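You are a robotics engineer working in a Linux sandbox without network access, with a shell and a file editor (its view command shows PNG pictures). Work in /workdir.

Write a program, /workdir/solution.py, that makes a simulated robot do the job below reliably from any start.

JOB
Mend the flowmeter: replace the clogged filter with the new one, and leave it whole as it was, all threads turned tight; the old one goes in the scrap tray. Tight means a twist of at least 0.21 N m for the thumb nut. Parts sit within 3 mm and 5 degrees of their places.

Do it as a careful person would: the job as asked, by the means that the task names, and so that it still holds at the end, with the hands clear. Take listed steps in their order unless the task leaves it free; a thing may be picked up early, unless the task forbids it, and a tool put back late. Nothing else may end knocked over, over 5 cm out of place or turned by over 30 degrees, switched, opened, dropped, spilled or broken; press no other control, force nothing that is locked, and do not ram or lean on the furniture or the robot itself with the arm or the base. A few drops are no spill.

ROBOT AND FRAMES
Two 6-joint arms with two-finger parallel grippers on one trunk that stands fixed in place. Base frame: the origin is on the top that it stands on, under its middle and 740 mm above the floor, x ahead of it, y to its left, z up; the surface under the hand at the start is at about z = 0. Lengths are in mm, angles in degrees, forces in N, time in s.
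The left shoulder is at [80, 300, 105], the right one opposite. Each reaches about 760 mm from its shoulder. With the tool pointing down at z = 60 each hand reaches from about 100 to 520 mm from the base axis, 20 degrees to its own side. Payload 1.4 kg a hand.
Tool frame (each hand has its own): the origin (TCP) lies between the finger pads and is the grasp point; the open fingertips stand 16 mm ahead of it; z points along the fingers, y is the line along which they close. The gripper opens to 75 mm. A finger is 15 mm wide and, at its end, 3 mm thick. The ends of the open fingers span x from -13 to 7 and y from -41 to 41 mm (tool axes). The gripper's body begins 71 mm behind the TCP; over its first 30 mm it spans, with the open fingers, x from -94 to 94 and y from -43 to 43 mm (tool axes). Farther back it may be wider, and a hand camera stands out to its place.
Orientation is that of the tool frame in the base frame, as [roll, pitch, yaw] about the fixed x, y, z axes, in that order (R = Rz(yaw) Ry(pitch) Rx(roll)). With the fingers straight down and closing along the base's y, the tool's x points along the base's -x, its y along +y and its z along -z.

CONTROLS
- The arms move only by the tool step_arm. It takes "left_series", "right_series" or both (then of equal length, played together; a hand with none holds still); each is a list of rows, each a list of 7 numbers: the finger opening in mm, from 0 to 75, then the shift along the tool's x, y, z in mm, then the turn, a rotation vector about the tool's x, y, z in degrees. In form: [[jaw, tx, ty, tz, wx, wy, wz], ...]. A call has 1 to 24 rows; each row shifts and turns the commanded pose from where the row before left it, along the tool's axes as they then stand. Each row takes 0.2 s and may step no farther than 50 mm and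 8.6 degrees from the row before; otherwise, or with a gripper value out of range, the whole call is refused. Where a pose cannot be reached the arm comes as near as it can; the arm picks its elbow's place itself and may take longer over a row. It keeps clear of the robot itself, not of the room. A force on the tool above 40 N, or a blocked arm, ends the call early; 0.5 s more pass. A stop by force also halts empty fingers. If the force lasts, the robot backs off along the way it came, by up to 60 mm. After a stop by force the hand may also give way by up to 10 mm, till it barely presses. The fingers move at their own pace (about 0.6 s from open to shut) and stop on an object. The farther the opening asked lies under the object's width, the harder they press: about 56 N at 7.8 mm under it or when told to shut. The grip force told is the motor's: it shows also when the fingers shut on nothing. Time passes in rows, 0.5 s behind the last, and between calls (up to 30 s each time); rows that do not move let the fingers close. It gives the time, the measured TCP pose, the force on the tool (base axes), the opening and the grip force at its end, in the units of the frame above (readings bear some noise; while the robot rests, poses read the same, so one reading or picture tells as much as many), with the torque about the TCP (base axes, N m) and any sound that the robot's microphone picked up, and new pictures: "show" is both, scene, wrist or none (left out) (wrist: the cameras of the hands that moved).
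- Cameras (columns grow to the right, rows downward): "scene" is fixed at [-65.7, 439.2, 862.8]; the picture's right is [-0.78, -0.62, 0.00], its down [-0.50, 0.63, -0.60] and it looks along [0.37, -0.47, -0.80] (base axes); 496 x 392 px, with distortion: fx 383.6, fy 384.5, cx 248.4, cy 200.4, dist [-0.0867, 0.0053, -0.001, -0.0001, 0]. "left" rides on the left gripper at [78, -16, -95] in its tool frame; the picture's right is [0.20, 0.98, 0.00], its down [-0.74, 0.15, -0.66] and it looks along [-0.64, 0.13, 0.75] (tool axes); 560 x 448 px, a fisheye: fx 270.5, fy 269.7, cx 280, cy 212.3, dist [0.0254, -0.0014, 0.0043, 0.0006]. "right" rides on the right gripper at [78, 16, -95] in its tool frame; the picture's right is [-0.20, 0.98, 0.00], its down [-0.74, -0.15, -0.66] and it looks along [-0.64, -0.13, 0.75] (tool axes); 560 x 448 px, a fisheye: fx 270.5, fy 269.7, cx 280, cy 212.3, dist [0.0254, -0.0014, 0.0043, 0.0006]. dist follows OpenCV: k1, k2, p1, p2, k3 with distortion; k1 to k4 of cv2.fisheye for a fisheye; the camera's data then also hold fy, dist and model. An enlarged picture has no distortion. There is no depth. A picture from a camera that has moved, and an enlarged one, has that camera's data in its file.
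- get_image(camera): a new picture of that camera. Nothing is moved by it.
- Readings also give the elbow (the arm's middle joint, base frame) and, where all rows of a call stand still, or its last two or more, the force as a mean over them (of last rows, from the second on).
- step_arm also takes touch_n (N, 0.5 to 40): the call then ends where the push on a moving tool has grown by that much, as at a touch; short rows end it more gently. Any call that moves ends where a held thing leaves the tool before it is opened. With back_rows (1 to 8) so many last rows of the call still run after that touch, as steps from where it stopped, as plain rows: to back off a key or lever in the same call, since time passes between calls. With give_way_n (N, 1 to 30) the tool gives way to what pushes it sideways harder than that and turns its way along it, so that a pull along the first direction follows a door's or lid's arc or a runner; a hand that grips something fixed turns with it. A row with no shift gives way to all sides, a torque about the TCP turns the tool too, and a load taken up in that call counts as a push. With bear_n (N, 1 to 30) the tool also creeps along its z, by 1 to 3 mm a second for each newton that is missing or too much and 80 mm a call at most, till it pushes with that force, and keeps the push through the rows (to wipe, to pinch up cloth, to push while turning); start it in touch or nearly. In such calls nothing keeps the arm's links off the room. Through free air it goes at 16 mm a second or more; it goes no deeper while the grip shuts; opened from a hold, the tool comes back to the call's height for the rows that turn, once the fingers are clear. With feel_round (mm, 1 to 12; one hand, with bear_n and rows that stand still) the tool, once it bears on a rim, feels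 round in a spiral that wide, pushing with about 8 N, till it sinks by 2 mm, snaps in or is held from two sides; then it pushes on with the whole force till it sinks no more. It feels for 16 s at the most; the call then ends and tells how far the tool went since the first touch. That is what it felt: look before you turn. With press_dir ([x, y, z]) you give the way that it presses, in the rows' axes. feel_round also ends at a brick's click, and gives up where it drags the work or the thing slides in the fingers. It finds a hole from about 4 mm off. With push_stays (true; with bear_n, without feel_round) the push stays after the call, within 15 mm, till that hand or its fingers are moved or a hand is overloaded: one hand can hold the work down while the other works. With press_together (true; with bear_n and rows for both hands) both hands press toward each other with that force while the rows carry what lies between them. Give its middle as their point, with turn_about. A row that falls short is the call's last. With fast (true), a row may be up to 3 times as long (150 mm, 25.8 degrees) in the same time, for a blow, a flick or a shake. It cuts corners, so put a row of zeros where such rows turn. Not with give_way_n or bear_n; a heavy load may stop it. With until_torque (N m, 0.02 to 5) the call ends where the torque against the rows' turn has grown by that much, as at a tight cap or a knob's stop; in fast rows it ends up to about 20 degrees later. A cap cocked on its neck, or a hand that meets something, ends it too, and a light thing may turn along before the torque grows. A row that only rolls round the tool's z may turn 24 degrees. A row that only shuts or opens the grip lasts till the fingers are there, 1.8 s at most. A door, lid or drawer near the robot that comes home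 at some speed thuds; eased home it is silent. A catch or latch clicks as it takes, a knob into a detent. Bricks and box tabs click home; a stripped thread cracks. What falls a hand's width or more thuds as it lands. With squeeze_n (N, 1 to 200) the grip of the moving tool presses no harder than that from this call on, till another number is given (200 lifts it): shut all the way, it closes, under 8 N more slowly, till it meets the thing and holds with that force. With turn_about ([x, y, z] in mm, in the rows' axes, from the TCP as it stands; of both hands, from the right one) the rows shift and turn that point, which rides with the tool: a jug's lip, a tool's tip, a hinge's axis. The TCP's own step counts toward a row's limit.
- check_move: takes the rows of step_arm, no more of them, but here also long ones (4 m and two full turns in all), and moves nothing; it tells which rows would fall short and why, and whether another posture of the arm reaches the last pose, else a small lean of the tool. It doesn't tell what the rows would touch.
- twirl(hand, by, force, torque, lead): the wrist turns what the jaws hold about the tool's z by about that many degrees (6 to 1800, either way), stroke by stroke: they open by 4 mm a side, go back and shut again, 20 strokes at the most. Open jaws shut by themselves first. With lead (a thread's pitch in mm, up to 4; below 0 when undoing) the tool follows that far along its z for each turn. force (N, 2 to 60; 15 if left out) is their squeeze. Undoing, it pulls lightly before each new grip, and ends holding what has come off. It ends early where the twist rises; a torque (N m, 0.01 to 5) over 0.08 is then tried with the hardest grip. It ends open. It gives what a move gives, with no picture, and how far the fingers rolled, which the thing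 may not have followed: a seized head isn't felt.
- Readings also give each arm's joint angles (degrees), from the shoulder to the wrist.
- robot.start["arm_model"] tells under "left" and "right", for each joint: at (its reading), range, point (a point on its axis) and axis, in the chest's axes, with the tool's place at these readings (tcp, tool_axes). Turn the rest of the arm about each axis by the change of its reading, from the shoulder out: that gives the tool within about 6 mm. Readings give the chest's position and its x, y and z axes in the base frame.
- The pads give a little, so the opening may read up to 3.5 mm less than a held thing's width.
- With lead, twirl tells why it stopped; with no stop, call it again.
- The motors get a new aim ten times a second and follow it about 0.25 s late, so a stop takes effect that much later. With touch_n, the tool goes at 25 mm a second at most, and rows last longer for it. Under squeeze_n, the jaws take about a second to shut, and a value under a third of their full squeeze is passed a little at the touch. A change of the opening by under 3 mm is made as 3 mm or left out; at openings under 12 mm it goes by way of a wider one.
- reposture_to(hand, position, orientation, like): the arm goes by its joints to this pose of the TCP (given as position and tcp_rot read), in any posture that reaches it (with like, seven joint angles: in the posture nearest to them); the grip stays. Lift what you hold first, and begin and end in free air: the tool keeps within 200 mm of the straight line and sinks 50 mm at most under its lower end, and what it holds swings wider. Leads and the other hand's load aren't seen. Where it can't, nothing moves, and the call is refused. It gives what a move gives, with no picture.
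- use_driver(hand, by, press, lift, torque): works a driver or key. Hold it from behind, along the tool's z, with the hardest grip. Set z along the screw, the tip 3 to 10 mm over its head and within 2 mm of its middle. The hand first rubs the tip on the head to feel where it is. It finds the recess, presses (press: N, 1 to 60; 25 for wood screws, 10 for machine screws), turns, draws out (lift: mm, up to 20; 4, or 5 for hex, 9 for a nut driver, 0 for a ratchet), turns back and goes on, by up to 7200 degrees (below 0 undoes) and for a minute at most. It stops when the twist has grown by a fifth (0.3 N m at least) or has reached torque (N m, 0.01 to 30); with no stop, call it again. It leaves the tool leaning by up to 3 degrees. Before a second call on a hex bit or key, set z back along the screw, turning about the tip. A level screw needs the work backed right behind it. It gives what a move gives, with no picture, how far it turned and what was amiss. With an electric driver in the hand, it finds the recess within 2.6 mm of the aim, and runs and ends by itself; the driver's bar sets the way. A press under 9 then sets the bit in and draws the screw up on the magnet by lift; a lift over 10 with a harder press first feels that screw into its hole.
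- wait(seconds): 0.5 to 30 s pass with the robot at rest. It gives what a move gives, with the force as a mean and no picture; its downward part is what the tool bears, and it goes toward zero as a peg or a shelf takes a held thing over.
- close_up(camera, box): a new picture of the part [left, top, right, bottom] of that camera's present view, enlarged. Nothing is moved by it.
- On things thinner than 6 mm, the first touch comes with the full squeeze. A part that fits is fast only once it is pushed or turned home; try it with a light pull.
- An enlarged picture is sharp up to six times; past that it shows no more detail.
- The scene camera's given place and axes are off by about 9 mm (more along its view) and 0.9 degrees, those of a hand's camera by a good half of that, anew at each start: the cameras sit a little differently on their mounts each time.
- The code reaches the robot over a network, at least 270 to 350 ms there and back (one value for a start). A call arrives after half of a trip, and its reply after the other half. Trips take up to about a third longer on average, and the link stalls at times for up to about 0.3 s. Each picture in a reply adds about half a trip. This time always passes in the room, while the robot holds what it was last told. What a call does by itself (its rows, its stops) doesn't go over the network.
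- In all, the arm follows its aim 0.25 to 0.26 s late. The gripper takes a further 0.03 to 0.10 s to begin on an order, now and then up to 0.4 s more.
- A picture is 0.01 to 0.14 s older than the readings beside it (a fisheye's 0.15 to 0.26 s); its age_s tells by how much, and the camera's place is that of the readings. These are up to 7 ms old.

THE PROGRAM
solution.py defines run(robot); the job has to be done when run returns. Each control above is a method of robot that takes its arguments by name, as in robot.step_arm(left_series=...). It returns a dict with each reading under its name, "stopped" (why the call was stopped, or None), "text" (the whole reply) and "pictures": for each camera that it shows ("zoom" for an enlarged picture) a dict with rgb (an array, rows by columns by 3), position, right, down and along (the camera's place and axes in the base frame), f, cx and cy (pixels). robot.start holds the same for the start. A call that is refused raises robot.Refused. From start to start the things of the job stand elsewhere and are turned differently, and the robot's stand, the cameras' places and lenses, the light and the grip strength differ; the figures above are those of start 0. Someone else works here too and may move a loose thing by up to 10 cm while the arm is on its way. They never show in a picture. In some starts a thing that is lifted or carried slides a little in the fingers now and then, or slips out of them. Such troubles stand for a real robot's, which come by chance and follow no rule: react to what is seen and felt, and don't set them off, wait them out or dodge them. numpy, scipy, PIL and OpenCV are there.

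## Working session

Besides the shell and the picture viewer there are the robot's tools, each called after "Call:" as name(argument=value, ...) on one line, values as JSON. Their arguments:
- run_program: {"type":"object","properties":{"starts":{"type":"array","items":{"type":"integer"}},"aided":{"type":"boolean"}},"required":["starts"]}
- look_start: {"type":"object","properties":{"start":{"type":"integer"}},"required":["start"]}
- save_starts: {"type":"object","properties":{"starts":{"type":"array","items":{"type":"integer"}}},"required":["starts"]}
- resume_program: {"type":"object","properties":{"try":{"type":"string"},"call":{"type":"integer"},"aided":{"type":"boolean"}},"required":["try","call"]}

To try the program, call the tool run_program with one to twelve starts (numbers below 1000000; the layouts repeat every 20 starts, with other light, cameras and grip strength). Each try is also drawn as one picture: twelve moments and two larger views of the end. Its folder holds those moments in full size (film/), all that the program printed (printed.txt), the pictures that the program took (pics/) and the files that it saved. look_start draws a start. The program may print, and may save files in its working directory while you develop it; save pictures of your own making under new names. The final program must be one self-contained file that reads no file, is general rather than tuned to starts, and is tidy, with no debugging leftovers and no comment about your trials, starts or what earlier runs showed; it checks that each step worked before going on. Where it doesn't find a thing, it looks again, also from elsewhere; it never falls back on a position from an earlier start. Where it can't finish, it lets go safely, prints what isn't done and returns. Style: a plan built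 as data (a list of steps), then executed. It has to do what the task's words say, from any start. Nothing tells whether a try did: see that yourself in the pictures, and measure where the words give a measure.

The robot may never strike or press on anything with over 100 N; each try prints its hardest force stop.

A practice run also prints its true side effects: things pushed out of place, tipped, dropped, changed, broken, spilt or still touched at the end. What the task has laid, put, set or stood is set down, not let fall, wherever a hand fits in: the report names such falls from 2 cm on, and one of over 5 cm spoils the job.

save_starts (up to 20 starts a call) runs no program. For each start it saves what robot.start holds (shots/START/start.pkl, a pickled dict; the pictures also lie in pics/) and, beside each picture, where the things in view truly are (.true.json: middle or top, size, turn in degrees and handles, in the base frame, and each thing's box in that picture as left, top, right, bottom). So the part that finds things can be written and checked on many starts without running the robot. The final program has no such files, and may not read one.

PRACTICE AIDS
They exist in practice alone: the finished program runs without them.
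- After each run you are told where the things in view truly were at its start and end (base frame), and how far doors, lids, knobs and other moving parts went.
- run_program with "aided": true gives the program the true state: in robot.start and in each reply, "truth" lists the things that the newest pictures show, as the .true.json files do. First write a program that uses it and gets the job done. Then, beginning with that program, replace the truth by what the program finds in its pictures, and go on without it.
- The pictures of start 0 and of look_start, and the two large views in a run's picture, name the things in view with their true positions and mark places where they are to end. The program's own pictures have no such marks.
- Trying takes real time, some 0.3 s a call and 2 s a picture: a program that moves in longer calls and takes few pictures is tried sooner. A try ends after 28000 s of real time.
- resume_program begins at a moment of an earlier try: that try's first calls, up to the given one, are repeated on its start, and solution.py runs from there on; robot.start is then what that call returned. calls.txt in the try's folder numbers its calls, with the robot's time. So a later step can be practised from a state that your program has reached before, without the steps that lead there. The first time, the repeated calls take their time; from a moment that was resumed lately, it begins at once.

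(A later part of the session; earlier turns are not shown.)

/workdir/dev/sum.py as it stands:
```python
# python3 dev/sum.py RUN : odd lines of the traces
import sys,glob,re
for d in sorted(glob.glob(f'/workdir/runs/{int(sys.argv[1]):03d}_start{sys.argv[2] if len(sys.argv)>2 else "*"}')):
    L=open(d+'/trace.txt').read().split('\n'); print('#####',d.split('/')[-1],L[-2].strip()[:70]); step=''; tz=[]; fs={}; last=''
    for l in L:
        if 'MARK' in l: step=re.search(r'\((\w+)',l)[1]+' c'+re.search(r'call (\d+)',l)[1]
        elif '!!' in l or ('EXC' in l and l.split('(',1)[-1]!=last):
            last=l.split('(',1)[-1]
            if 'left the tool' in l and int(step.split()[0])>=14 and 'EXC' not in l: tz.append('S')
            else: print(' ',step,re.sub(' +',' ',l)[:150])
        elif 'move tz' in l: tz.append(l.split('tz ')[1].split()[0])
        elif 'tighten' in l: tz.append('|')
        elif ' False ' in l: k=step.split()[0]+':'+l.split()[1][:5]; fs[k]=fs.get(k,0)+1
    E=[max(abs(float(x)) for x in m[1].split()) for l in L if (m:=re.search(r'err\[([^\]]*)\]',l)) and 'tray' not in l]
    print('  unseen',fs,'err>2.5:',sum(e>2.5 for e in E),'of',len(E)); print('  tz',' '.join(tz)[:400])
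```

Call:
run_program(starts=[72,73,75,76,77,78,79,80,81,82,83,84], aided=true)

```text
start 72: the program ran to its end; ended at 2493 s after 1263 calls; force stops 1, the hardest at 58 N; side effects: fm clogged was dropped, not set down; picture: runs/043_start72/film.png
truly, at the start (base frame, mm): new filter middle [203.0, 227.0, 14.0], turned 29.0 degrees; flow straightener middle [360.0, 250.0, 91.0], turned -90.0 degrees; inlet nozzle middle [377.0, 250.0, 93.0], turned -90.0 degrees; thumb nut middle [428.0, 250.0, 70.0], turned -90.0 degrees; thumb nut middle [326.0, 309.0, 70.0], turned -90.0 degrees; thumb nut middle [326.0, 191.0, 70.0], turned -90.0 degrees; scrap top [223.0, 60.0, 4.0], turned -91.0 degrees; leaflet middle [625.0, 300.0, 133.0], turned -84.0 degrees; notebook middle [640.0, -280.0, 7.0], turned -104.0 degrees; scrap tray middle [223.0, 60.0, 20.0], turned -91.0 degrees; calculator middle [690.0, -90.0, 10.0], turned -84.0 degrees
truly, at the end (base frame, mm): flow straightener middle [359.0, 250.0, 91.0], turned -88.0 degrees; inlet nozzle middle [376.0, 250.0, 93.0], turned -90.0 degrees; thumb nut middle [428.0, 250.0, 70.0], turned -136.0 degrees; thumb nut middle [326.0, 309.0, 70.0], turned 3.0 degrees; thumb nut middle [326.0, 191.0, 70.0], turned -151.0 degrees; clogged filter middle [250.0, 93.0, 28.0], turned 178.0 degrees; scrap top [223.0, 60.0, 4.0], turned -91.0 degrees
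Trouble: the thumb nut 1 slipped from the fingers
Trouble: the left arm was stopped: stopped in row 3 (left hand): the force on the tool passed its limit at 58 N (the readings are from after the stop); the commanded pose is now the measured one
Trouble: neither hand can get there
Trouble: the thumb nut 1 slipped from the fingers
Trouble: the clogged filter slipped from the fingers
Trouble: neither hand can get there
done t=2493

start 73: the program ran to its end; ended at 2105 s after 1062 calls; force stops 0; side effects: none; picture: runs/043_start73/film.png
truly, at the start (base frame, mm): new filter middle [229.0, 167.0, 14.0], turned 123.0 degrees; flow straightener middle [360.0, 0.0, 91.0], turned -90.0 degrees; inlet nozzle middle [377.0, 0.0, 93.0], turned -90.0 degrees; thumb nut middle [428.0, 0.0, 70.0], turned -90.0 degrees; thumb nut middle [326.0, 59.0, 70.0], turned -90.0 degrees; thumb nut middle [326.0, -59.0, 70.0], turned -90.0 degrees; scrap top [398.0, -270.0, 4.0], turned -94.0 degrees; scrap tray middle [398.0, -270.0, 20.0], turned -94.0 degrees; calculator middle [690.0, -340.0, 10.0], turned -84.0 degrees; carton middle [680.0, 470.0, 40.0], turned -85.0 degrees; leaflet middle [667.0, 78.0, 133.0], turned -88.0 degrees; notebook middle [640.0, -530.0, 7.0], turned -104.0 degrees
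truly, at the end (base frame, mm): flow straightener middle [359.0, 0.0, 91.0], turned -91.0 degrees; inlet nozzle middle [376.0, 0.0, 93.0], turned -90.0 degrees; thumb nut middle [428.0, 0.0, 70.0], turned -13.0 degrees; thumb nut middle [326.0, 59.0, 70.0], turned -21.0 degrees; thumb nut middle [326.0, -59.0, 70.0], turned 85.0 degrees; clogged filter middle [397.0, -270.0, 18.0], turned -129.0 degrees; scrap top [398.0, -270.0, 4.0], turned -94.0 degrees; scrap tray middle [398.0, -270.0, 20.0], turned -94.0 degrees
done t=2105

start 75: the program ran to its end; ended at 1983 s after 1183 calls; force stops 0; side effects: none; picture: runs/043_start75/film.png
truly, at the start (base frame, mm): new filter middle [143.0, 200.0, 14.0], turned 146.0 degrees; flow straightener middle [310.0, 200.0, 91.0], turned -90.0 degrees; inlet nozzle middle [327.0, 200.0, 93.0], turned -90.0 degrees; thumb nut middle [378.0, 200.0, 70.0], turned -90.0 degrees; thumb nut middle [276.0, 259.0, 70.0], turned -90.0 degrees; thumb nut middle [276.0, 141.0, 70.0], turned -90.0 degrees; scrap top [192.0, -45.0, 4.0], turned -63.0 degrees; leaflet middle [626.0, 315.0, 133.0], turned -88.0 degrees; notebook middle [590.0, -330.0, 7.0], turned -104.0 degrees; calculator middle [640.0, -140.0, 10.0], turned -84.0 degrees; scrap tray middle [192.0, -45.0, 20.0], turned -63.0 degrees; carton middle [630.0, 670.0, 40.0], turned -85.0 degrees
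truly, at the end (base frame, mm): flow straightener middle [310.0, 200.0, 91.0], turned -90.0 degrees; inlet nozzle middle [326.0, 200.0, 93.0], turned -90.0 degrees; thumb nut middle [378.0, 200.0, 70.0], turned 97.0 degrees; thumb nut middle [276.0, 259.0, 70.0], turned -148.0 degrees; thumb nut middle [276.0, 141.0, 70.0], turned -140.0 degrees; clogged filter middle [191.0, -45.0, 18.0], turned 148.0 degrees; scrap top [192.0, -45.0, 4.0], turned -63.0 degrees
Trouble: the clogged filter slipped from the fingers
Trouble: the clogged filter slipped from the fingers
Trouble: the clogged filter slipped from the fingers
done t=1983

start 76: the program ran to its end; ended at 2156 s after 1140 calls; force stops 0; side effects: none; picture: runs/043_start76/film.png
truly, at the start (base frame, mm): new filter middle [299.0, 312.0, 14.0], turned -57.0 degrees; flow straightener middle [360.0, 100.0, 91.0], turned -90.0 degrees; inlet nozzle middle [377.0, 100.0, 93.0], turned -90.0 degrees; thumb nut middle [428.0, 100.0, 70.0], turned -90.0 degrees; thumb nut middle [326.0, 159.0, 70.0], turned -90.0 degrees; thumb nut middle [326.0, 41.0, 70.0], turned -90.0 degrees; scrap top [360.0, -210.0, 4.0], turned -88.0 degrees; scrap tray middle [360.0, -210.0, 20.0], turned -88.0 degrees; notebook middle [640.0, -430.0, 7.0], turned -104.0 degrees; leaflet middle [637.0, 97.0, 133.0], turned -82.0 degrees; calculator middle [690.0, -240.0, 10.0], turned -84.0 degrees; carton middle [680.0, 570.0, 40.0], turned -85.0 degrees
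truly, at the end (base frame, mm): flow straightener middle [361.0, 100.0, 91.0], turned -91.0 degrees; inlet nozzle middle [378.0, 100.0, 93.0], turned -90.0 degrees; thumb nut middle [428.0, 100.0, 70.0], turned -177.0 degrees; thumb nut middle [326.0, 159.0, 70.0], turned 46.0 degrees; thumb nut middle [326.0, 41.0, 70.0], turned 121.0 degrees; clogged filter middle [361.0, -213.0, 18.0], turned 160.0 degrees; scrap top [360.0, -210.0, 4.0], turned -88.0 degrees; scrap tray middle [360.0, -210.0, 20.0], turned -88.0 degrees
Trouble: the thumb nut 1 slipped from the fingers
Trouble: the clogged filter slipped from the fingers
Trouble: the new filter slipped from the fingers
done t=2156

start 77: the program ran to its end; ended at 907 s after 424 calls; force stops 0; side effects: none; picture: runs/043_start77/film.png
truly, at the start (base frame, mm): new filter middle [161.0, 124.0, 14.0], turned -47.0 degrees; flow straightener middle [360.0, 100.0, 91.0], turned -90.0 degrees; inlet nozzle middle [377.0, 100.0, 93.0], turned -90.0 degrees; thumb nut middle [428.0, 100.0, 70.0], turned -90.0 degrees; thumb nut middle [326.0, 159.0, 70.0], turned -90.0 degrees; thumb nut middle [326.0, 41.0, 70.0], turned -90.0 degrees; scrap top [347.0, -261.0, 4.0], turned -106.0 degrees; scrap tray middle [347.0, -261.0, 20.0], turned -106.0 degrees; notebook middle [640.0, -430.0, 7.0], turned -104.0 degrees; leaflet middle [592.0, 62.0, 133.0], turned -82.0 degrees; calculator middle [690.0, -240.0, 10.0], turned -84.0 degrees; carton middle [680.0, 570.0, 40.0], turned -85.0 degrees
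truly, at the end (base frame, mm): new filter middle [161.0, 124.0, 14.0], turned -47.0 degrees; flow straightener middle [360.0, 100.0, 91.0], turned -90.0 degrees; inlet nozzle middle [377.0, 100.0, 93.0], turned -90.0 degrees; thumb nut middle [394.0, 159.0, 64.0], turned -97.0 degrees; thumb nut middle [289.0, 102.0, 64.0], turned 139.0 degrees; thumb nut middle [235.0, -269.0, 13.0], turned -48.0 degrees; scrap top [347.0, -261.0, 4.0], turned -106.0 degrees; scrap tray middle [347.0, -261.0, 20.0], turned -106.0 degrees
Trouble: the thumb nut 3 slipped from the fingers
Trouble: neither hand can get there
Trouble: neither hand can get there
Trouble: neither hand can get there
Trouble: neither hand can get there
Trouble: neither hand can get there
NOT DONE take off thumb nut 3

start 78: the program ran to its end; ended at 723 s after 330 calls; force stops 0; side effects: none; picture: runs/043_start78/film.png
truly, at the start (base frame, mm): new filter middle [235.0, 279.0, 14.0], turned -5.0 degrees; flow straightener middle [310.0, 100.0, 91.0], turned -90.0 degrees; inlet nozzle middle [327.0, 100.0, 93.0], turned -90.0 degrees; thumb nut middle [378.0, 100.0, 70.0], turned -90.0 degrees; thumb nut middle [276.0, 159.0, 70.0], turned -90.0 degrees; thumb nut middle [276.0, 41.0, 70.0], turned -90.0 degrees; scrap top [305.0, -205.0, 4.0], turned -95.0 degrees; scrap tray middle [305.0, -205.0, 20.0], turned -95.0 degrees; leaflet middle [560.0, 126.0, 133.0], turned -76.0 degrees; notebook middle [590.0, -430.0, 7.0], turned -104.0 degrees; calculator middle [640.0, -240.0, 10.0], turned -84.0 degrees; carton middle [630.0, 570.0, 40.0], turned -85.0 degrees
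truly, at the end (base frame, mm): new filter middle [221.0, 278.0, 14.0], turned -5.0 degrees; flow straightener middle [310.0, 100.0, 91.0], turned -90.0 degrees; inlet nozzle middle [327.0, 100.0, 93.0], turned -90.0 degrees; thumb nut middle [257.0, 284.0, 13.0], turned 140.0 degrees; thumb nut middle [276.0, 159.0, 70.0], turned -90.0 degrees; thumb nut middle [276.0, 41.0, 70.0], turned -90.0 degrees; scrap top [305.0, -205.0, 4.0], turned -95.0 degrees; scrap tray middle [305.0, -205.0, 20.0], turned -95.0 degrees
Trouble: the thumb nut 1 slipped from the fingers
Trouble: the thumb nut 1 slipped from the fingers
Trouble: neither hand can get there
Trouble: neither hand can get there
Trouble: neither hand can get there
Trouble: neither hand can get there
NOT DONE take off thumb nut 1

start 79: the program ran to its end; ended at 2556 s after 1288 calls; force stops 0; side effects: none; picture: runs/043_start79/film.png
truly, at the start (base frame, mm): new filter middle [286.0, 503.0, 14.0], turned -43.0 degrees; flow straightener middle [360.0, 250.0, 91.0], turned -90.0 degrees; inlet nozzle middle [377.0, 250.0, 93.0], turned -90.0 degrees; thumb nut middle [428.0, 250.0, 70.0], turned -90.0 degrees; thumb nut middle [326.0, 309.0, 70.0], turned -90.0 degrees; thumb nut middle [326.0, 191.0, 70.0], turned -90.0 degrees; scrap top [313.0, 31.0, 4.0], turned -106.0 degrees; leaflet middle [609.0, 302.0, 133.0], turned -81.0 degrees; notebook middle [640.0, -280.0, 7.0], turned -104.0 degrees; scrap tray middle [313.0, 31.0, 20.0], turned -106.0 degrees; calculator middle [690.0, -90.0, 10.0], turned -84.0 degrees
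truly, at the end (base frame, mm): inlet nozzle middle [377.0, 250.0, 93.0], turned -90.0 degrees; thumb nut middle [428.0, 250.0, 70.0], turned 95.0 degrees; thumb nut middle [326.0, 309.0, 70.0], turned -91.0 degrees; thumb nut middle [326.0, 191.0, 70.0], turned 163.0 degrees
Trouble: the thumb nut 2 slipped from the fingers
Trouble: the scrap tray is not to be seen
Trouble: the clogged filter slipped from the fingers
Trouble: the clogged filter slipped from the fingers
Trouble: the inlet nozzle slipped from the fingers
done t=2556

start 80: the program ran to its end; ended at 1175 s after 615 calls; force stops 0; side effects: none; picture: runs/043_start80/film.png
truly, at the start (base frame, mm): new filter middle [159.0, 197.0, 14.0], turned -121.0 degrees; flow straightener middle [310.0, 50.0, 91.0], turned -90.0 degrees; inlet nozzle middle [327.0, 50.0, 93.0], turned -90.0 degrees; thumb nut middle [378.0, 50.0, 70.0], turned -90.0 degrees; thumb nut middle [276.0, 109.0, 70.0], turned -90.0 degrees; thumb nut middle [276.0, -9.0, 70.0], turned -90.0 degrees; scrap top [337.0, -289.0, 4.0], turned -111.0 degrees; scrap tray middle [337.0, -289.0, 20.0], turned -111.0 degrees; calculator middle [640.0, -290.0, 10.0], turned -84.0 degrees; notebook middle [590.0, -480.0, 7.0], turned -104.0 degrees; carton middle [630.0, 520.0, 40.0], turned -85.0 degrees; leaflet middle [637.0, 52.0, 133.0], turned -91.0 degrees
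truly, at the end (base frame, mm): flow straightener middle [130.0, 1.0, 17.0], turned -120.0 degrees; inlet nozzle middle [323.0, 289.0, 37.0], turned -52.0 degrees; thumb nut middle [345.0, 109.0, 64.0], turned -37.0 degrees; thumb nut middle [241.0, 50.0, 64.0], turned 119.0 degrees; thumb nut middle [344.0, -9.0, 64.0], turned -151.0 degrees; clogged filter middle [335.0, -243.0, 18.0], turned -65.0 degrees; scrap top [332.0, -297.0, 4.0], turned -113.0 degrees; scrap tray middle [332.0, -297.0, 20.0], turned -113.0 degrees; notebook middle [590.0, -480.0, 7.0], turned -104.0 degrees
Trouble: the thumb nut 1 slipped from the fingers
Trouble: the clogged filter slipped from the fingers
Trouble: the fingers did not close on the clogged filter
Trouble: the fingers did not close on the clogged filter
Trouble: the fingers did not close on the clogged filter
Trouble: the fingers did not close on the clogged filter
Trouble: the fingers did not close on the clogged filter
NOT DONE put the clogged filter in the scrap tray

start 81: the program ran to its end; ended at 1891 s after 981 calls; force stops 0; side effects: none; picture: runs/043_start81/film.png
truly, at the start (base frame, mm): new filter middle [253.0, 562.0, 14.0], turned -53.0 degrees; flow straightener middle [360.0, 250.0, 91.0], turned -90.0 degrees; inlet nozzle middle [377.0, 250.0, 93.0], turned -90.0 degrees; thumb nut middle [428.0, 250.0, 70.0], turned -90.0 degrees; thumb nut middle [326.0, 309.0, 70.0], turned -90.0 degrees; thumb nut middle [326.0, 191.0, 70.0], turned -90.0 degrees; scrap top [284.0, 5.0, 4.0], turned -59.0 degrees; leaflet middle [603.0, 262.0, 133.0], turned -92.0 degrees; notebook middle [640.0, -280.0, 7.0], turned -104.0 degrees; scrap tray middle [284.0, 5.0, 20.0],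 turned -59.0 degrees; calculator middle [690.0, -90.0, 10.0], turned -84.0 degrees
truly, at the end (base frame, mm): new filter middle [119.0, 48.0, 24.0], turned -147.0 degrees; inlet nozzle middle [382.0, 491.0, 37.0], turned -50.0 degrees; thumb nut middle [394.0, 308.0, 64.0], turned 127.0 degrees; thumb nut middle [292.0, 250.0, 64.0], turned 144.0 degrees; thumb nut middle [393.0, 192.0, 64.0], turned 140.0 degrees; clogged filter middle [281.0, 5.0, 18.0], turned -134.0 degrees; scrap top [284.0, 5.0, 4.0], turned -59.0 degrees
Trouble: the flow straightener slipped from the fingers
Trouble: the flow straightener slipped from the fingers
Trouble: the flow straightener slipped from the fingers
Trouble: the new filter is not to be seen
Trouble: neither hand can get there
Trouble: neither hand can get there
NOT DONE fit the flow straightener

start 82: the program ran to its end; ended at 2601 s after 1322 calls; force stops 0; side effects: none; picture: runs/043_start82/film.png
truly, at the start (base frame, mm): new filter middle [211.0, 176.0, 14.0], turned 159.0 degrees; flow straightener middle [360.0, 100.0, 91.0], turned -90.0 degrees; inlet nozzle middle [377.0, 100.0, 93.0], turned -90.0 degrees; thumb nut middle [428.0, 100.0, 70.0], turned -90.0 degrees; thumb nut middle [326.0, 159.0, 70.0], turned -90.0 degrees; thumb nut middle [326.0, 41.0, 70.0], turned -90.0 degrees; scrap top [321.0, -175.0, 4.0], turned -78.0 degrees; scrap tray middle [321.0, -175.0, 20.0], turned -78.0 degrees; leaflet middle [641.0, 191.0, 133.0], turned -87.0 degrees; notebook middle [640.0, -430.0, 7.0], turned -104.0 degrees; calculator middle [690.0, -240.0, 10.0], turned -84.0 degrees; carton middle [680.0, 570.0, 40.0], turned -85.0 degrees
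truly, at the end (base frame, mm): flow straightener middle [359.0, 100.0, 91.0], turned 12.0 degrees; inlet nozzle middle [376.0, 100.0, 93.0], turned -90.0 degrees; thumb nut middle [428.0, 100.0, 70.0], turned 99.0 degrees; thumb nut middle [326.0, 159.0, 70.0], turned -136.0 degrees; thumb nut middle [326.0, 41.0, 70.0], turned 86.0 degrees; clogged filter middle [323.0, -177.0, 18.0], turned -115.0 degrees; scrap top [321.0, -175.0, 4.0], turned -78.0 degrees; scrap tray middle [321.0, -175.0, 20.0], turned -78.0 degrees
Trouble: the thumb nut 1 slipped from the fingers
Trouble: the thumb nut 1 slipped from the fingers
Trouble: the flow straightener slipped from the fingers
Trouble: the flow straightener slipped from the fingers
done t=2600

start 83: the program ran to its end; ended at 2594 s after 1297 calls; force stops 0; side effects: none; picture: runs/043_start83/film.png
truly, at the start (base frame, mm): new filter middle [381.0, 320.0, 14.0], turned 166.0 degrees; flow straightener middle [360.0, 150.0, 91.0], turned -90.0 degrees; inlet nozzle middle [377.0, 150.0, 93.0], turned -90.0 degrees; thumb nut middle [428.0, 150.0, 70.0], turned -90.0 degrees; thumb nut middle [326.0, 209.0, 70.0], turned -90.0 degrees; thumb nut middle [326.0, 91.0, 70.0], turned -90.0 degrees; scrap top [256.0, -110.0, 4.0], turned -128.0 degrees; leaflet middle [615.0, 150.0, 133.0], turned -106.0 degrees; scrap tray middle [256.0, -110.0, 20.0], turned -128.0 degrees; notebook middle [640.0, -380.0, 7.0], turned -104.0 degrees; calculator middle [690.0, -190.0, 10.0], turned -84.0 degrees; carton middle [680.0, 620.0, 40.0], turned -85.0 degrees
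truly, at the end (base frame, mm): inlet nozzle middle [376.0, 150.0, 93.0], turned -90.0 degrees; thumb nut middle [428.0, 150.0, 70.0], turned 95.0 degrees; thumb nut middle [326.0, 209.0, 70.0], turned 134.0 degrees; thumb nut middle [326.0, 91.0, 70.0], turned 105.0 degrees; clogged filter middle [260.0, -87.0, 18.0], turned -161.0 degrees; scrap top [256.0, -110.0, 4.0], turned -128.0 degrees; scrap tray middle [256.0, -110.0, 20.0], turned -128.0 degrees
Trouble: the flow straightener slipped from the fingers
Trouble: the clogged filter slipped from the fingers
Trouble: neither hand can get there
Trouble: the flow straightener slipped from the fingers
done t=2594

start 84: the program ran to its end; ended at 2348 s after 1276 calls; force stops 0; side effects: fm clogged was dropped, not set down; picture: runs/043_start84/film.png
truly, at the start (base frame, mm): new filter middle [354.0, 286.0, 14.0], turned 35.0 degrees; flow straightener middle [360.0, 100.0, 91.0], turned -90.0 degrees; inlet nozzle middle [377.0, 100.0, 93.0], turned -90.0 degrees; thumb nut middle [428.0, 100.0, 70.0], turned -90.0 degrees; thumb nut middle [326.0, 159.0, 70.0], turned -90.0 degrees; thumb nut middle [326.0, 41.0, 70.0], turned -90.0 degrees; scrap top [342.0, -217.0, 4.0], turned -62.0 degrees; scrap tray middle [342.0, -217.0, 20.0], turned -62.0 degrees; notebook middle [640.0, -430.0, 7.0], turned -104.0 degrees; leaflet middle [628.0, 79.0, 133.0], turned -91.0 degrees; calculator middle [690.0, -240.0, 10.0], turned -84.0 degrees; carton middle [680.0, 570.0, 40.0], turned -85.0 degrees
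truly, at the end (base frame, mm): new filter middle [354.0, 286.0, 14.0], turned 35.0 degrees; flow straightener middle [234.0, -74.0, 17.0], turned -117.0 degrees; inlet nozzle middle [168.0, 50.0, 37.0], turned -126.0 degrees; thumb nut middle [395.0, 159.0, 64.0], turned -98.0 degrees; thumb nut middle [293.0, 99.0, 64.0], turned 23.0 degrees; thumb nut middle [396.0, 42.0, 64.0], turned 112.0 degrees; clogged filter middle [277.0, -101.0, 24.0], turned 166.0 degrees; scrap tray middle [342.0, -217.0, 20.0], turned -62.0 degrees
Trouble: the thumb nut 2 slipped from the fingers
Trouble: neither hand can get there
Trouble: the thumb nut 2 slipped from the fingers
Trouble: the thumb nut 2 slipped from the fingers
Trouble: the clogged filter slipped from the fingers
Trouble: neither hand can get there
Trouble: neither hand can get there
Trouble: neither hand can get there
Trouble: neither hand can get there
Trouble: neither hand can get there
NOT DONE put the clogged filter in the scrap tray
```

```bash
cd /workdir && python3 dev/sum.py 43 | grep -v "^  tz" | cut -c1-170
```

```text
##### 043_start72 2493.0  == MARK (None, 'end') call 1263 rt 2950
  5 c41  219.4 !! INJECTED DROP thumb nut 1 [ 49.8 34.1 154.4] lean 32
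  5 c41  220.6 !! ["left joints allow a turn about the tool's z of: [80.0, -160.0]", 'heard: thud']
  5 c41  221.9 EXC grip Lost('the thumb nut 1 slipped from the fingers')
  5 c41  421.2 !! step_arm stopped in row 3 (left hand): the force on the tool passed its limit at 58 N (the readings are from after the stop); the commanded 
  5 c41  421.2 EXC move Failed('the left arm was stopped: stopped in row 3 (left hand): the force on the tool passed its limit at 58 N (the readings are from 
  5 c41  445.1 EXC best OutOfReach('neither hand can get there')
  5 c41  699.8 !! INJECTED DROP thumb nut 1 [-26.2 204.1 91.9] lean 29
  5 c41  702.6 EXC grip Lost('the thumb nut 1 slipped from the fingers')
  10 c685 1496.7 !! INJECTED DROP clogged filter [-58.4 -82.8 155.8] lean 33
  10 c685 1498.0 !! ["left joints allow a turn about the tool's z of: [90.0, -160.0]", 'heard: thud', 'stops so far: 1, the hardest at 58 N']
  10 c685 1499.6 EXC grip Lost('the clogged filter slipped from the fingers')
  10 c685 1553.9 EXC best OutOfReach('neither hand can get there')
  unseen {'5:sight': 38, '5:check': 1, '8:sight': 1, '10:sight': 1} err>2.5: 19 of 124
##### 043_start73 2104.6  == MARK (None, 'end') call 1062 rt 1994
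  unseen {'5:sight': 1, '8:sight': 2, '10:sight': 3, '11:sight': 1, '12:sight': 1, '14:sight': 2} err>2.5: 1 of 90
##### 043_start75 1982.9  == MARK (None, 'end') call 1183 rt 2159
  10 c400  819.0 !! INJECTED DROP clogged filter [-121.8 -249.4 121.9] lean 48
  10 c400  820.2 !! ["left joints allow a turn about the tool's z of: [30.0, -210.0]", 'heard: thud']
  10 c400  821.6 EXC grip Lost('the clogged filter slipped from the fingers')
  10 c400  878.1 !! INJECTED DROP clogged filter [-130.1 -252. 115.4] lean 46
  10 c400  880.7 EXC grip Lost('the clogged filter slipped from the fingers')
  10 c400  982.7 !! INJECTED DROP clogged filter [-136.8 -250.5 101.4] lean 46
  10 c400  985.3 EXC grip Lost('the clogged filter slipped from the fingers')
  11 c610 1160.6 EXC best OutOfReach('neither hand can get there')
  unseen {'8:sight': 1, '10:sight': 6, '11:sight': 2} err>2.5: 2 of 105
##### 043_start76 2155.6  == MARK (None, 'end') call 1140 rt 2263
  5 c40  245.4 !! INJECTED DROP thumb nut 1 [ 43.7 39.5 149.6] lean 41
  5 c40  248.1 EXC grip Lost('the thumb nut 1 slipped from the fingers')
  7 c355  850.7 !! step_arm stopped in row 6 (left hand): the held thing left the tool; the commanded pose is now the measured one ["left joints allow a turn a
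  7 c355  858.9 !! step_arm stopped in row 6 (left hand): the held thing left the tool; the commanded pose is now the measured one ["left joints allow a turn a
  10 c538 1147.6 !! INJECTED DROP clogged filter [ 4.8 -127.3 155.4] lean 29
  10 c538 1148.8 !! ["right joints allow a turn about the tool's z of: [30.0, -210.0]", 'heard: thud']
  10 c538 1150.3 EXC grip Lost('the clogged filter slipped from the fingers')
  11 c647 1347.3 !! INJECTED DROP new filter [-64.3 231.7 87.9] lean 50
  11 c647 1350.0 EXC grip Lost('the new filter slipped from the fingers')
  unseen {'5:sight': 10, '8:sight': 1, '10:sight': 1, '11:sight': 9} err>2.5: 12 of 125
##### 043_start77 906.9  travel left [-166.2  393.8  166.5] off [0.6 1.1 1.2] lag [-0.2 
  7 c191  577.7 !! INJECTED DROP thumb nut 3 [ 6.8 -63.9 161.9] lean 37
  7 c191  578.9 !! ["left joints allow a turn about the tool's z of: [170.0, -70.0]", 'heard: thud']
  7 c191  580.1 EXC grip Lost('the thumb nut 3 slipped from the fingers')
  7 c191  641.3 EXC best OutOfReach('neither hand can get there')
  unseen {'7:sight': 1} err>2.5: 1 of 34
##### 043_start78 722.5  travel left [-131.5  398.5  170.1] off [-0.4  0.   0.4] lag [-0
  5 c41  223.3 !! INJECTED DROP thumb nut 1 [ 37.8 47.5 161.2] lean 36
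  5 c41  224.6 !! ["left joints allow a turn about the tool's z of: [160.0, -80.0]", 'heard: thud']
  5 c41  226.1 EXC grip Lost('the thumb nut 1 slipped from the fingers')
  5 c41  284.4 !! INJECTED DROP thumb nut 1 [ 35.8 56.3 161.3] lean 32
  5 c41  285.7 !! ["left joints allow a turn about the tool's z of: [80.0, -160.0]", 'heard: thud']
  5 c41  287.0 EXC grip Lost('the thumb nut 1 slipped from the fingers')
  5 c41  533.1 EXC best OutOfReach('neither hand can get there')
  unseen {'5:sight': 25} err>2.5: 7 of 27
##### 043_start79 2556.1  == MARK (None, 'end') call 1288 rt 2987
  6 c163  483.9 !! INJECTED DROP thumb nut 2 [-44.2 36. 162. ] lean 35
  6 c163  485.1 !! ["left joints allow a turn about the tool's z of: [230.0, -10.0]", 'heard: thud']
  6 c163  486.5 EXC grip Lost('the thumb nut 2 slipped from the fingers')
  10 c481 1232.5 EXC locate Failed('the scrap tray is not to be seen')
  10 c481 1434.5 !! INJECTED DROP clogged filter [ -51.7 -221.7 92.5] lean 32
  10 c481 1437.2 EXC grip Lost('the clogged filter slipped from the fingers')
  10 c481 1500.2 !! INJECTED DROP clogged filter [ -44.6 -219.3 115.6] lean 34
  10 c481 1501.4 !! ["left joints allow a turn about the tool's z of: [210.0, -30.0]", 'heard: thud']
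  10 c481 1502.8 EXC grip Lost('the clogged filter slipped from the fingers')
  13 c922 1890.4 !! step_arm stopped in row 7 (left hand): the held thing left the tool; the commanded pose is now the measured one ["left joints allow a turn a
  13 c922 1890.4 EXC move Lost('the inlet nozzle slipped from the fingers')
  unseen {'1:spot_': 11, '3:sight': 5, '4:sight': 3, '8:sight': 1, '10:sight': 74, '11:sight': 2} err>2.5: 5 of 116
##### 043_start80 1174.7  travel right [-130.2 -549.   173.6] off [-0.1  0.7  3.6] lag [
  5 c58  273.3 !! INJECTED DROP thumb nut 1 [ 40.3 53.3 158.6] lean 41
  5 c58  274.6 !! ["left joints allow a turn about the tool's z of: [70.0, -170.0]", 'heard: thud']
  5 c58  275.8 EXC grip Lost('the thumb nut 1 slipped from the fingers')
  10 c437  937.8 !! INJECTED DROP clogged filter [ 24.7 -291.4 96.1] lean 44
  10 c437  940.7 EXC grip Lost('the clogged filter slipped from the fingers')
  10 c437 1003.3 EXC take Failed('the fingers did not close on the clogged filter')
  unseen {'3:sight': 7, '8:sight': 1, '10:sight': 1} err>2.5: 23 of 69
##### 043_start81 1891.3  travel left [-187.3  251.5  170.7] off [0.7 0.5 2. ] lag [ 0.1
  12 c495  927.9 !! INJECTED DROP flow straightener [ -3.7 -6.1 146.6] lean 34
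  12 c495  930.6 EXC grip Lost('the flow straightener slipped from the fingers')
  12 c495 1152.7 !! INJECTED DROP flow straightener [-18.9 -30.6 153.1] lean 45
  12 c495 1155.4 EXC grip Lost('the flow straightener slipped from the fingers')
  12 c495 1253.4 !! INJECTED DROP flow straightener [-155.3 -202.7 100.6] lean 30
  12 c495 1256.1 EXC grip Lost('the flow straightener slipped from the fingers')
  12 c495 1703.8 EXC locate Failed('the new filter is not to be seen')
  12 c495 1784.4 EXC best OutOfReach('neither hand can get there')
  unseen {'8:sight': 1, '11:sight': 8, '12:sight': 95} err>2.5: 6 of 77
##### 043_start82 2600.3  == MARK (None, 'end') call 1322 rt 2935
  5 c42  230.6 !! INJECTED DROP thumb nut 1 [ 40. 38.4 158.7] lean 45
  5 c42  231.8 !! ["left joints allow a turn about the tool's z of: [30.0, -210.0]", 'heard: thud']
  5 c42  233.0 EXC grip Lost('the thumb nut 1 slipped from the fingers')
  5 c42  415.5 !! step_arm stopped in row 5 (left hand): the held thing left the tool; the commanded pose is now the measured one ["left joints allow a turn a
  5 c42  415.5 EXC move Lost('the thumb nut 1 slipped from the fingers')
  9 c531 1086.2 !! INJECTED DROP flow straightener [ 4.6 19.9 143. ] lean 34
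  9 c531 1088.9 EXC grip Lost('the flow straightener slipped from the fingers')
  9 c531 1422.3 !! INJECTED DROP flow straightener [ 0.8 173.5 156.9] lean 34
  9 c531 1423.6 !! ["left joints allow a turn about the tool's z of: [220.0, -20.0]", 'heard: thud']
  9 c531 1425.0 EXC grip Lost('the flow straightener slipped from the fingers')
  unseen {'3:sight': 2, '5:sight': 3, '8:sight': 1, '9:sight': 27, '11:sight': 2, '12:sight': 1} err>2.5: 10 of 145
##### 043_start83 2593.6  == MARK (None, 'end') call 1297 rt 3062
  9 c341  723.8 !! INJECTED DROP flow straightener [-90.8 -47.4 150.4] lean 34
  9 c341  725.0 !! ["left joints allow a turn about the tool's z of: [220.0, -20.0]", 'heard: thud, thud']
  9 c341  726.4 EXC grip Lost('the flow straightener slipped from the fingers')
  10 c397 1202.4 !! INJECTED DROP clogged filter [ -96.9 -258.5 105.3] lean 42
  10 c397 1205.0 EXC grip Lost('the clogged filter slipped from the fingers')
  10 c397 1232.5 EXC best OutOfReach('neither hand can get there')
  12 c656 1448.6 !! INJECTED DROP flow straightener [-211.1 275.6 104.8] lean 81
  12 c656 1451.3 EXC grip Lost('the flow straightener slipped from the fingers')
  unseen {'4:sight': 6, '8:sight': 1, '9:sight': 1, '10:sight': 47, '11:sight': 2, '12:sight': 21, '13:sight': 2} err>2.5: 25 of 116
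##### 043_start84 2347.9  travel left [-176.4  407.1  168. ] off [ 0.9 -0.8  0.7] lag [ 
  6 c195  557.4 !! INJECTED DROP thumb nut 2 [-55. 18.8 147. ] lean 34
  6 c195  559.9 EXC grip Lost('the thumb nut 2 slipped from the fingers')
  6 c195  697.2 EXC best OutOfReach('neither hand can get there')
  6 c195  776.2 !! INJECTED DROP thumb nut 2 [-164.9 -102.9 89.1] lean 49
  6 c195  778.9 EXC grip Lost('the thumb nut 2 slipped from the fingers')
  6 c195 1004.4 !! step_arm stopped in row 14 (right hand): the held thing left the tool; the commanded pose is now the measured one ["right joints allow a tur
  6 c195 1004.4 EXC move Lost('the thumb nut 2 slipped from the fingers')
  10 c768 1495.2 !! INJECTED DROP clogged filter [ -8.6 -213.1 111.1] lean 29
  10 c768 1497.8 EXC grip Lost('the clogged filter slipped from the fingers')
  10 c768 1674.3 EXC best OutOfReach('neither hand can get there')
  10 c768 1754.6 EXC free_spot OutOfReach('there is no free place for the clogged filter')
  10 c768 1754.6 EXC best OutOfReach('neither hand can get there')
  10 c768 1891.5 EXC free_spot OutOfReach('there is no free place for the clogged filter')
  10 c768 1891.5 EXC best OutOfReach('neither hand can get there')
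  10 c768 2033.8 EXC free_spot OutOfReach('there is no free place for the clogged filter')
  10 c768 2033.8 EXC best OutOfReach('neither hand can get there')
  10 c768 2169.1 EXC free_spot OutOfReach('there is no free place for the clogged filter')
  10 c768 2169.1 EXC best OutOfReach('neither hand can get there')
  10 c768 2309.7 EXC free_spot OutOfReach('there is no free place for the clogged filter')
  10 c768 2309.7 EXC best OutOfReach('neither hand can get there')
  unseen {'4:sight': 13, '5:sight': 4, '6:sight': 8, '8:sight': 1, '10:sight': 18} err>2.5: 13 of 99
```

```bash
cd /workdir && F='allows\|use$\|look_at_meter True\|pattern\|travel\|slide\|synchronise\|grip ('; for s in 77 78; do echo "#### $s"; awk '/INJECTED/{f=1} f' runs/043_start$s/trace.txt | grep -v "$F" | cut -c1-150 | head -70 | tail -45; done
```

```text
#### 77
 646.1   free_spot [-180. -105.    0.] 0.0
 646.1   take thumb nut 3
 646.1    EXC best OutOfReach('neither hand can get there')
 646.1    EXC take OutOfReach('neither hand can get there')
 646.1   take thumb nut 3
 646.1    EXC best OutOfReach('neither hand can get there')
 646.1    EXC take OutOfReach('neither hand can get there')
 653.4   free_spot [-180.  -95.    0.] 0.0
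 653.4   take thumb nut 3
 653.4    EXC best OutOfReach('neither hand can get there')
 653.4    EXC take OutOfReach('neither hand can get there')
 653.4   take thumb nut 3
 653.4    EXC best OutOfReach('neither hand can get there')
 653.4    EXC take OutOfReach('neither hand can get there')
 660.7   free_spot [-180.  -95.    0.] 0.0
 660.7   take thumb nut 3
 660.7    EXC best OutOfReach('neither hand can get there')
 660.7    EXC take OutOfReach('neither hand can get there')
 660.7   take thumb nut 3
 660.7    EXC best OutOfReach('neither hand can get there')
 660.7    EXC take OutOfReach('neither hand can get there')
 660.7   EXC stand_up OutOfReach('neither hand can get there')
 660.7  recover
 670.2  locate thumb nut 3
 670.2   best left [0]
 681.7   sight thumb nut 3 left True #170 share 0.91 n 114 P90 [-125.6 -368.1   -1.7] 41.5 err[-0.6  0.9 -0.7] yaw 42.0 tilt 90
 681.7  lies_at thumb nut 3
 681.7   sight thumb nut 3 left True #171 share 0.90 n 113 P90 [-125.5 -368.2   -1.8] 41.6 err[-0.5  0.8 -0.8] yaw 42.0 tilt 90
 681.7   locate thumb nut 3
 681.7    best left [0]
 687.2    sight thumb nut 3 left True #172 share 0.91 n 115 P90 [-125.4 -367.8   -1.8] 41.6 err[-0.4  1.2 -0.8] yaw 42.0 tilt 90
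 687.2  stand_up thumb nut 3
 699.0   tipping_site [-160. -135.    0.] 145.0
 699.0   take thumb nut 3
 699.0    EXC best OutOfReach('neither hand can get there')
 699.0    EXC take OutOfReach('neither hand can get there')
 704.0   free_spot [-180. -105.    0.] 0.0
 704.0   take thumb nut 3
 704.0    EXC best OutOfReach('neither hand can get there')
 704.0    EXC take OutOfReach('neither hand can get there')
 704.0   take thumb nut 3
 704.0    EXC best OutOfReach('neither hand can get there')
 704.0    EXC take OutOfReach('neither hand can get there')
 711.9   free_spot [-180.  -95.    0.] 0.0
 711.9   take thumb nut 3
#### 78
 287.0   EXC grip Lost('the thumb nut 1 slipped from the fingers')
 287.0   EXC put Lost('the thumb nut 1 slipped from the fingers')
 287.0  recover
 291.2   locate thumb nut 1
 291.2    best left [-60]
 296.2    sight thumb nut 1 left False #116 share 0.11 n 21 P0
 296.2    spot thumb nut 1
 296.2     sight thumb nut 1 left False #152 share 0.92 n 44 P0
 296.2    best left [40]
 319.9    sight thumb nut 1 left False #189 share 0.17 n 27 P0
 319.9    spot thumb nut 1
 319.9     sight thumb nut 1 left False #225 share 0.66 n 19 P0
 319.9     sight thumb nut 1 left False #261 share 0.44 n 7 P0
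 319.9    best left [100]
 345.1    sight thumb nut 1 left False #298 share 0.14 n 27 P0
 345.1    spot thumb nut 1
 345.1     sight thumb nut 1 left True #334 share 0.70 n 43 P90 [-105.2  184.7   -0.5] -24.5 err[-52.2   0.7   0.5] yaw 230.0 tilt 90
 367.7    spot thumb nut 1
 367.7     sight thumb nut 1 scene False #370 share 0.00 n 0 P90
 367.7     sight thumb nut 1 scene False #406 share 0.71 n 12 P90
 367.7     sight thumb nut 1 scene False #442 share 0.46 n 26 P90
 385.9    spot thumb nut 1
 387.4     sight thumb nut 1 left False #478 share 0.31 n 12 P90
 387.4     sight thumb nut 1 left False #514 share 0.73 n 37 P90
 387.4     sight thumb nut 1 left False #550 share 0.62 n 15 P90
 387.4    spot thumb nut 1
 387.4     sight thumb nut 1 scene False #586 share 0.39 n 9 P90
 387.4     sight thumb nut 1 scene False #622 share 0.41 n 26 P90
 387.4     sight thumb nut 1 scene False #658 share 0.33 n 21 P90
 417.6    spot thumb nut 1
 419.1     sight thumb nut 1 left False #694 share 0.83 n 19 P90
 419.1     sight thumb nut 1 left False #730 share 0.79 n 19 P90
 419.1     sight thumb nut 1 left False #766 share 0.40 n 18 P90
 419.1    spot thumb nut 1
 419.1     sight thumb nut 1 scene False #802 share 0.50 n 17 P90
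 419.1     sight thumb nut 1 scene False #838 share 0.88 n 14 P90
 419.1     sight thumb nut 1 scene True #874 share 0.51 n 24 P180 [-88.8 171.2  -6.1] -23.4 err[-36.2 -15.1 -11.5] yaw 230.0 tilt 90
 419.1    best left [-40]
 452.1    sight thumb nut 1 left False #910 share 0.44 n 50 P180
 452.1    spot thumb nut 1
 452.1     sight thumb nut 1 left False #946 share 0.14 n 8 P180
 452.1     sight thumb nut 1 left False #982 share 0.00 n 0 P180
 452.1     sight thumb nut 1 left False #1018 share 0.36 n 15 P180
 452.1    best left [20]
 480.6    sight thumb nut 1 left True #1054 share 0.52 n 74 P180 [-91.7 171.4  -6.1] -24.3 err[-38.9 -14.5 -11.4] yaw 230.0 tilt 90
```

```bash
cd /workdir && python3 - <<'E'
from PIL import Image
import glob
for s in (77,78,80,81,84):
    fs=sorted(glob.glob(f'runs/043_start{s}/film/*')); print(s,[f.split('/')[-1] for f in fs][-4:], Image.open(fs[-1]).size)
E
cat dev/mont.py
```

```text
77 ['08_720s.png', '09_817s.png', '10_876s.png', '11_907s.png'] (640, 400)
78 ['08_595s.png', '09_646s.png', '10_692s.png', '11_723s.png'] (640, 400)
80 ['08_718s.png', '09_836s.png', '10_1031s.png', '11_1175s.png'] (640, 400)
81 ['08_1653s.png', '09_1705s.png', '10_1827s.png', '11_1891s.png'] (640, 400)
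84 ['08_2254s.png', '09_2273s.png', '10_2304s.png', '11_2348s.png'] (640, 400)
import sys,cv2,numpy as np,os
out=sys.argv[1]; n=int(sys.argv[2]); fs=sys.argv[3:]
ims=[cv2.imread(f) for f in fs]
H=max(i.shape[0] for i in ims); W=max(i.shape[1] for i in ims)
t=[]
for f,i in zip(fs,ims):
    c=np.zeros((H,W,3),np.uint8); c[:i.shape[0],:i.shape[1]]=i
    cv2.putText(c,os.path.basename(f)[:-4],(4,16),0,0.5,(0,255,255),1); t.append(c)
while len(t)%n: t.append(np.zeros((H,W,3),np.uint8))
cv2.imwrite(out,np.vstack([np.hstack(t[k:k+n]) for k in range(0,len(t),n)]))
```

```bash
cd /workdir && python3 dev/mont.py view/m.png 3 runs/043_start77/film/11_907s.png runs/043_start78/film/11_723s.png runs/043_start80/film/11_1175s.png runs/043_start81/film/11_1891s.png runs/043_start84/film/11_2348s.png runs/043_start72/film/11_*.png; F='allows\|use$\|look_at_meter True\|pattern\|travel\|slide\|synchronise\|grip ('; for s in 80 84; do echo "#### $s"; awk '/INJECTED DROP clogged/{f=1} f' runs/043_start$s/trace.txt | grep -v "$F" | cut -c1-150 | head -42; done
```

```text
#### 80
 937.8   !! INJECTED DROP clogged filter [  24.7 -291.4   96.1] lean 44
 940.7   EXC grip Lost('the clogged filter slipped from the fingers')
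 940.7   EXC locate Lost('the clogged filter slipped from the fingers')
 940.7  recover
 944.7   locate clogged filter
 944.7    best right [80]
 948.7    sight clogged filter right True #197 share 0.37 n 96 P0 [  23.1 -286.7    2.9] 17.2 err[-3.9 -2.7 -1.5] yaw 23.0 tilt 0
 948.7  locate scrap tray
 948.7   best right [0]
 967.6   sight scrap tray right False #198 share 0.51 n 130 P0
 967.6   spot scrap tray
 967.6    sight scrap tray right True #211 share 0.44 n 93 P0 [  27.  -343.3   -0.4] 68.9 err[-1.  -4.3 -0.4] yaw -21.0 tilt 0
 967.6   best right [0]
 977.8   sight scrap tray right True #212 share 0.88 n 227 P0 [  26.3 -344.7   -0.2] 68.7 err[-1.7 -5.7 -0.2] yaw -21.0 tilt 0
 977.8  locate clogged filter
 977.8   best right [40]
 983.7   sight clogged filter right True #213 share 0.86 n 226 P0 [  25.9 -286.     4.2] 17.2 err[-1.1 -2.  -0.2] yaw 23.0 tilt 0
 983.7  take clogged filter
 983.7   best right [ 15.  -21.7   1.3]
 993.1   sight clogged filter right True #214 share 0.98 n 179 P0 [  27.4 -288.5    3.4] 17.2 err[ 0.4 -4.5 -1. ] yaw 23.0 tilt 0
 997.4   ease_down [  27.4 -288.5   13.9] off [-0.  -0.4 -0.7]
1003.3   EXC take Failed('the fingers did not close on the clogged filter')
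1003.3  recover
1008.4  locate scrap tray
1008.4   best right [-20]
1013.9   sight scrap tray right True #215 share 0.88 n 228 P0 [  25.2 -346.8   -0.2] 68.5 err[-0.8 -5.8 -0.2] yaw -21.0 tilt 0
1013.9  locate clogged filter
1013.9   best right [40]
1020.5   sight clogged filter right True #216 share 0.87 n 232 P0 [  25.4 -287.9    4. ] 17.2 err[-0.6 -1.9 -0.4] yaw 24.0 tilt 0
1020.5  lies_at thumb nut 1
1020.5   sight thumb nut 1 right True #217 share 0.96 n 51 P0 [32.8 58.8 51.6] -37.7 err[-2.2 -0.2 -4.5] yaw 53.0 tilt 0
1020.5  lies_at thumb nut 2
1020.5   sight thumb nut 2 right True #218 share 0.82 n 49 P0 [-70.5  -1.4  53.1] 48.1 err[-1.5 -1.4 -3. ] yaw 209.0 tilt 0
1020.5  lies_at thumb nut 3
1020.5   sight thumb nut 3 right True #219 share 0.97 n 33 P0 [ 33.  -60.5  53.2] 32.3 err[-1.  -1.5 -2.9] yaw -61.0 tilt 0
1020.5  take clogged filter
1020.5   best right [ 15.  -22.    0.8]
1032.6   sight clogged filter right True #220 share 0.97 n 177 P0 [  26.9 -290.5    3.5] 17.2 err[ 0.9 -4.5 -0.9] yaw 24.0 tilt 0
1038.1   ease_down [  26.9 -290.5   14. ] off [-0.2  0.3  0.3]
1043.9   EXC take Failed('the fingers did not close on the clogged filter')
1043.9  recover
1048.7  locate scrap tray
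#### 84
1495.2   !! INJECTED DROP clogged filter [  -8.6 -213.1  111.1] lean 29
1497.8   EXC grip Lost('the clogged filter slipped from the fingers')
1497.8   EXC locate Lost('the clogged filter slipped from the fingers')
1497.8  recover
1501.7   locate clogged filter
1501.7    best right [100]
1506.3    sight clogged filter right False #862 share 0.13 n 19 P0
1506.3    spot clogged filter
1506.3     sight clogged filter right False #898 share 0.15 n 12 P0
1506.3     sight clogged filter right False #934 share 0.39 n 19 P0
1506.3     sight clogged filter right False #970 share 0.11 n 10 P0
1506.3    best right [-40]
1546.0    sight clogged filter right False #1006 share 0.32 n 83 P0
1546.0    spot clogged filter
1546.0     sight clogged filter right False #1042 share 0.17 n 27 P0
1546.0     sight clogged filter right False #1078 share 0.33 n 65 P0
1546.0     sight clogged filter right False #1114 share 0.32 n 40 P0
1546.0    best right [-100]
1587.0    sight clogged filter right False #1150 share 0.12 n 30 P0
1587.0    spot clogged filter
1587.0     sight clogged filter right True #1186 share 0.57 n 20 P180 [ -57.4 -282.5  -27.1] 39.1 err[ 30.  -89.6 -41.6] yaw 256.0 tilt 90
1613.1    spot clogged filter
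1613.1     sight clogged filter scene False #1222 share 0.26 n 33 P180
1613.1     sight clogged filter scene False #1258 share 0.24 n 20 P180
1613.1     sight clogged filter scene False #1294 share 0.17 n 21 P180
1638.0    spot clogged filter
1639.5     sight clogged filter right True #1330 share 0.66 n 107 P90 [ -85.3 -203.4   -0.1] -105.0 err[-2.3 -2.4 -0.1] yaw 256.0 tilt 90
1639.5    best right [0]
1654.4    sight clogged filter right True #1366 share 0.61 n 96 P90 [ -83.9 -203.4   -0.7] -105.5 err[-0.9 -2.4 -0.7] yaw 256.0 tilt 90
1654.4  locate scrap tray
1654.4   best right [20]
1668.8   sight scrap tray right True #1367 share 0.99 n 175 P0 [ -17.9 -318.3   -0.3] -62.0 err[ 0.1 -1.3 -0.3] yaw 28.0 tilt 0
1668.8  locate clogged filter
1668.8   best right [20]
1674.3   sight clogged filter right True #1368 share 0.80 n 125 P90 [ -84.3 -202.6   -0.4] -104.8 err[-1.3 -1.6 -0.4] yaw 256.0 tilt 90
1674.3  take clogged filter
1674.3   EXC best OutOfReach('neither hand can get there')
1674.3   EXC take OutOfReach('neither hand can get there')
1754.6  EXC free_spot OutOfReach('there is no free place for the clogged filter')
1754.6  take clogged filter
1754.6   EXC best OutOfReach('neither hand can get there')
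1754.6   EXC take OutOfReach('neither hand can get there')
```

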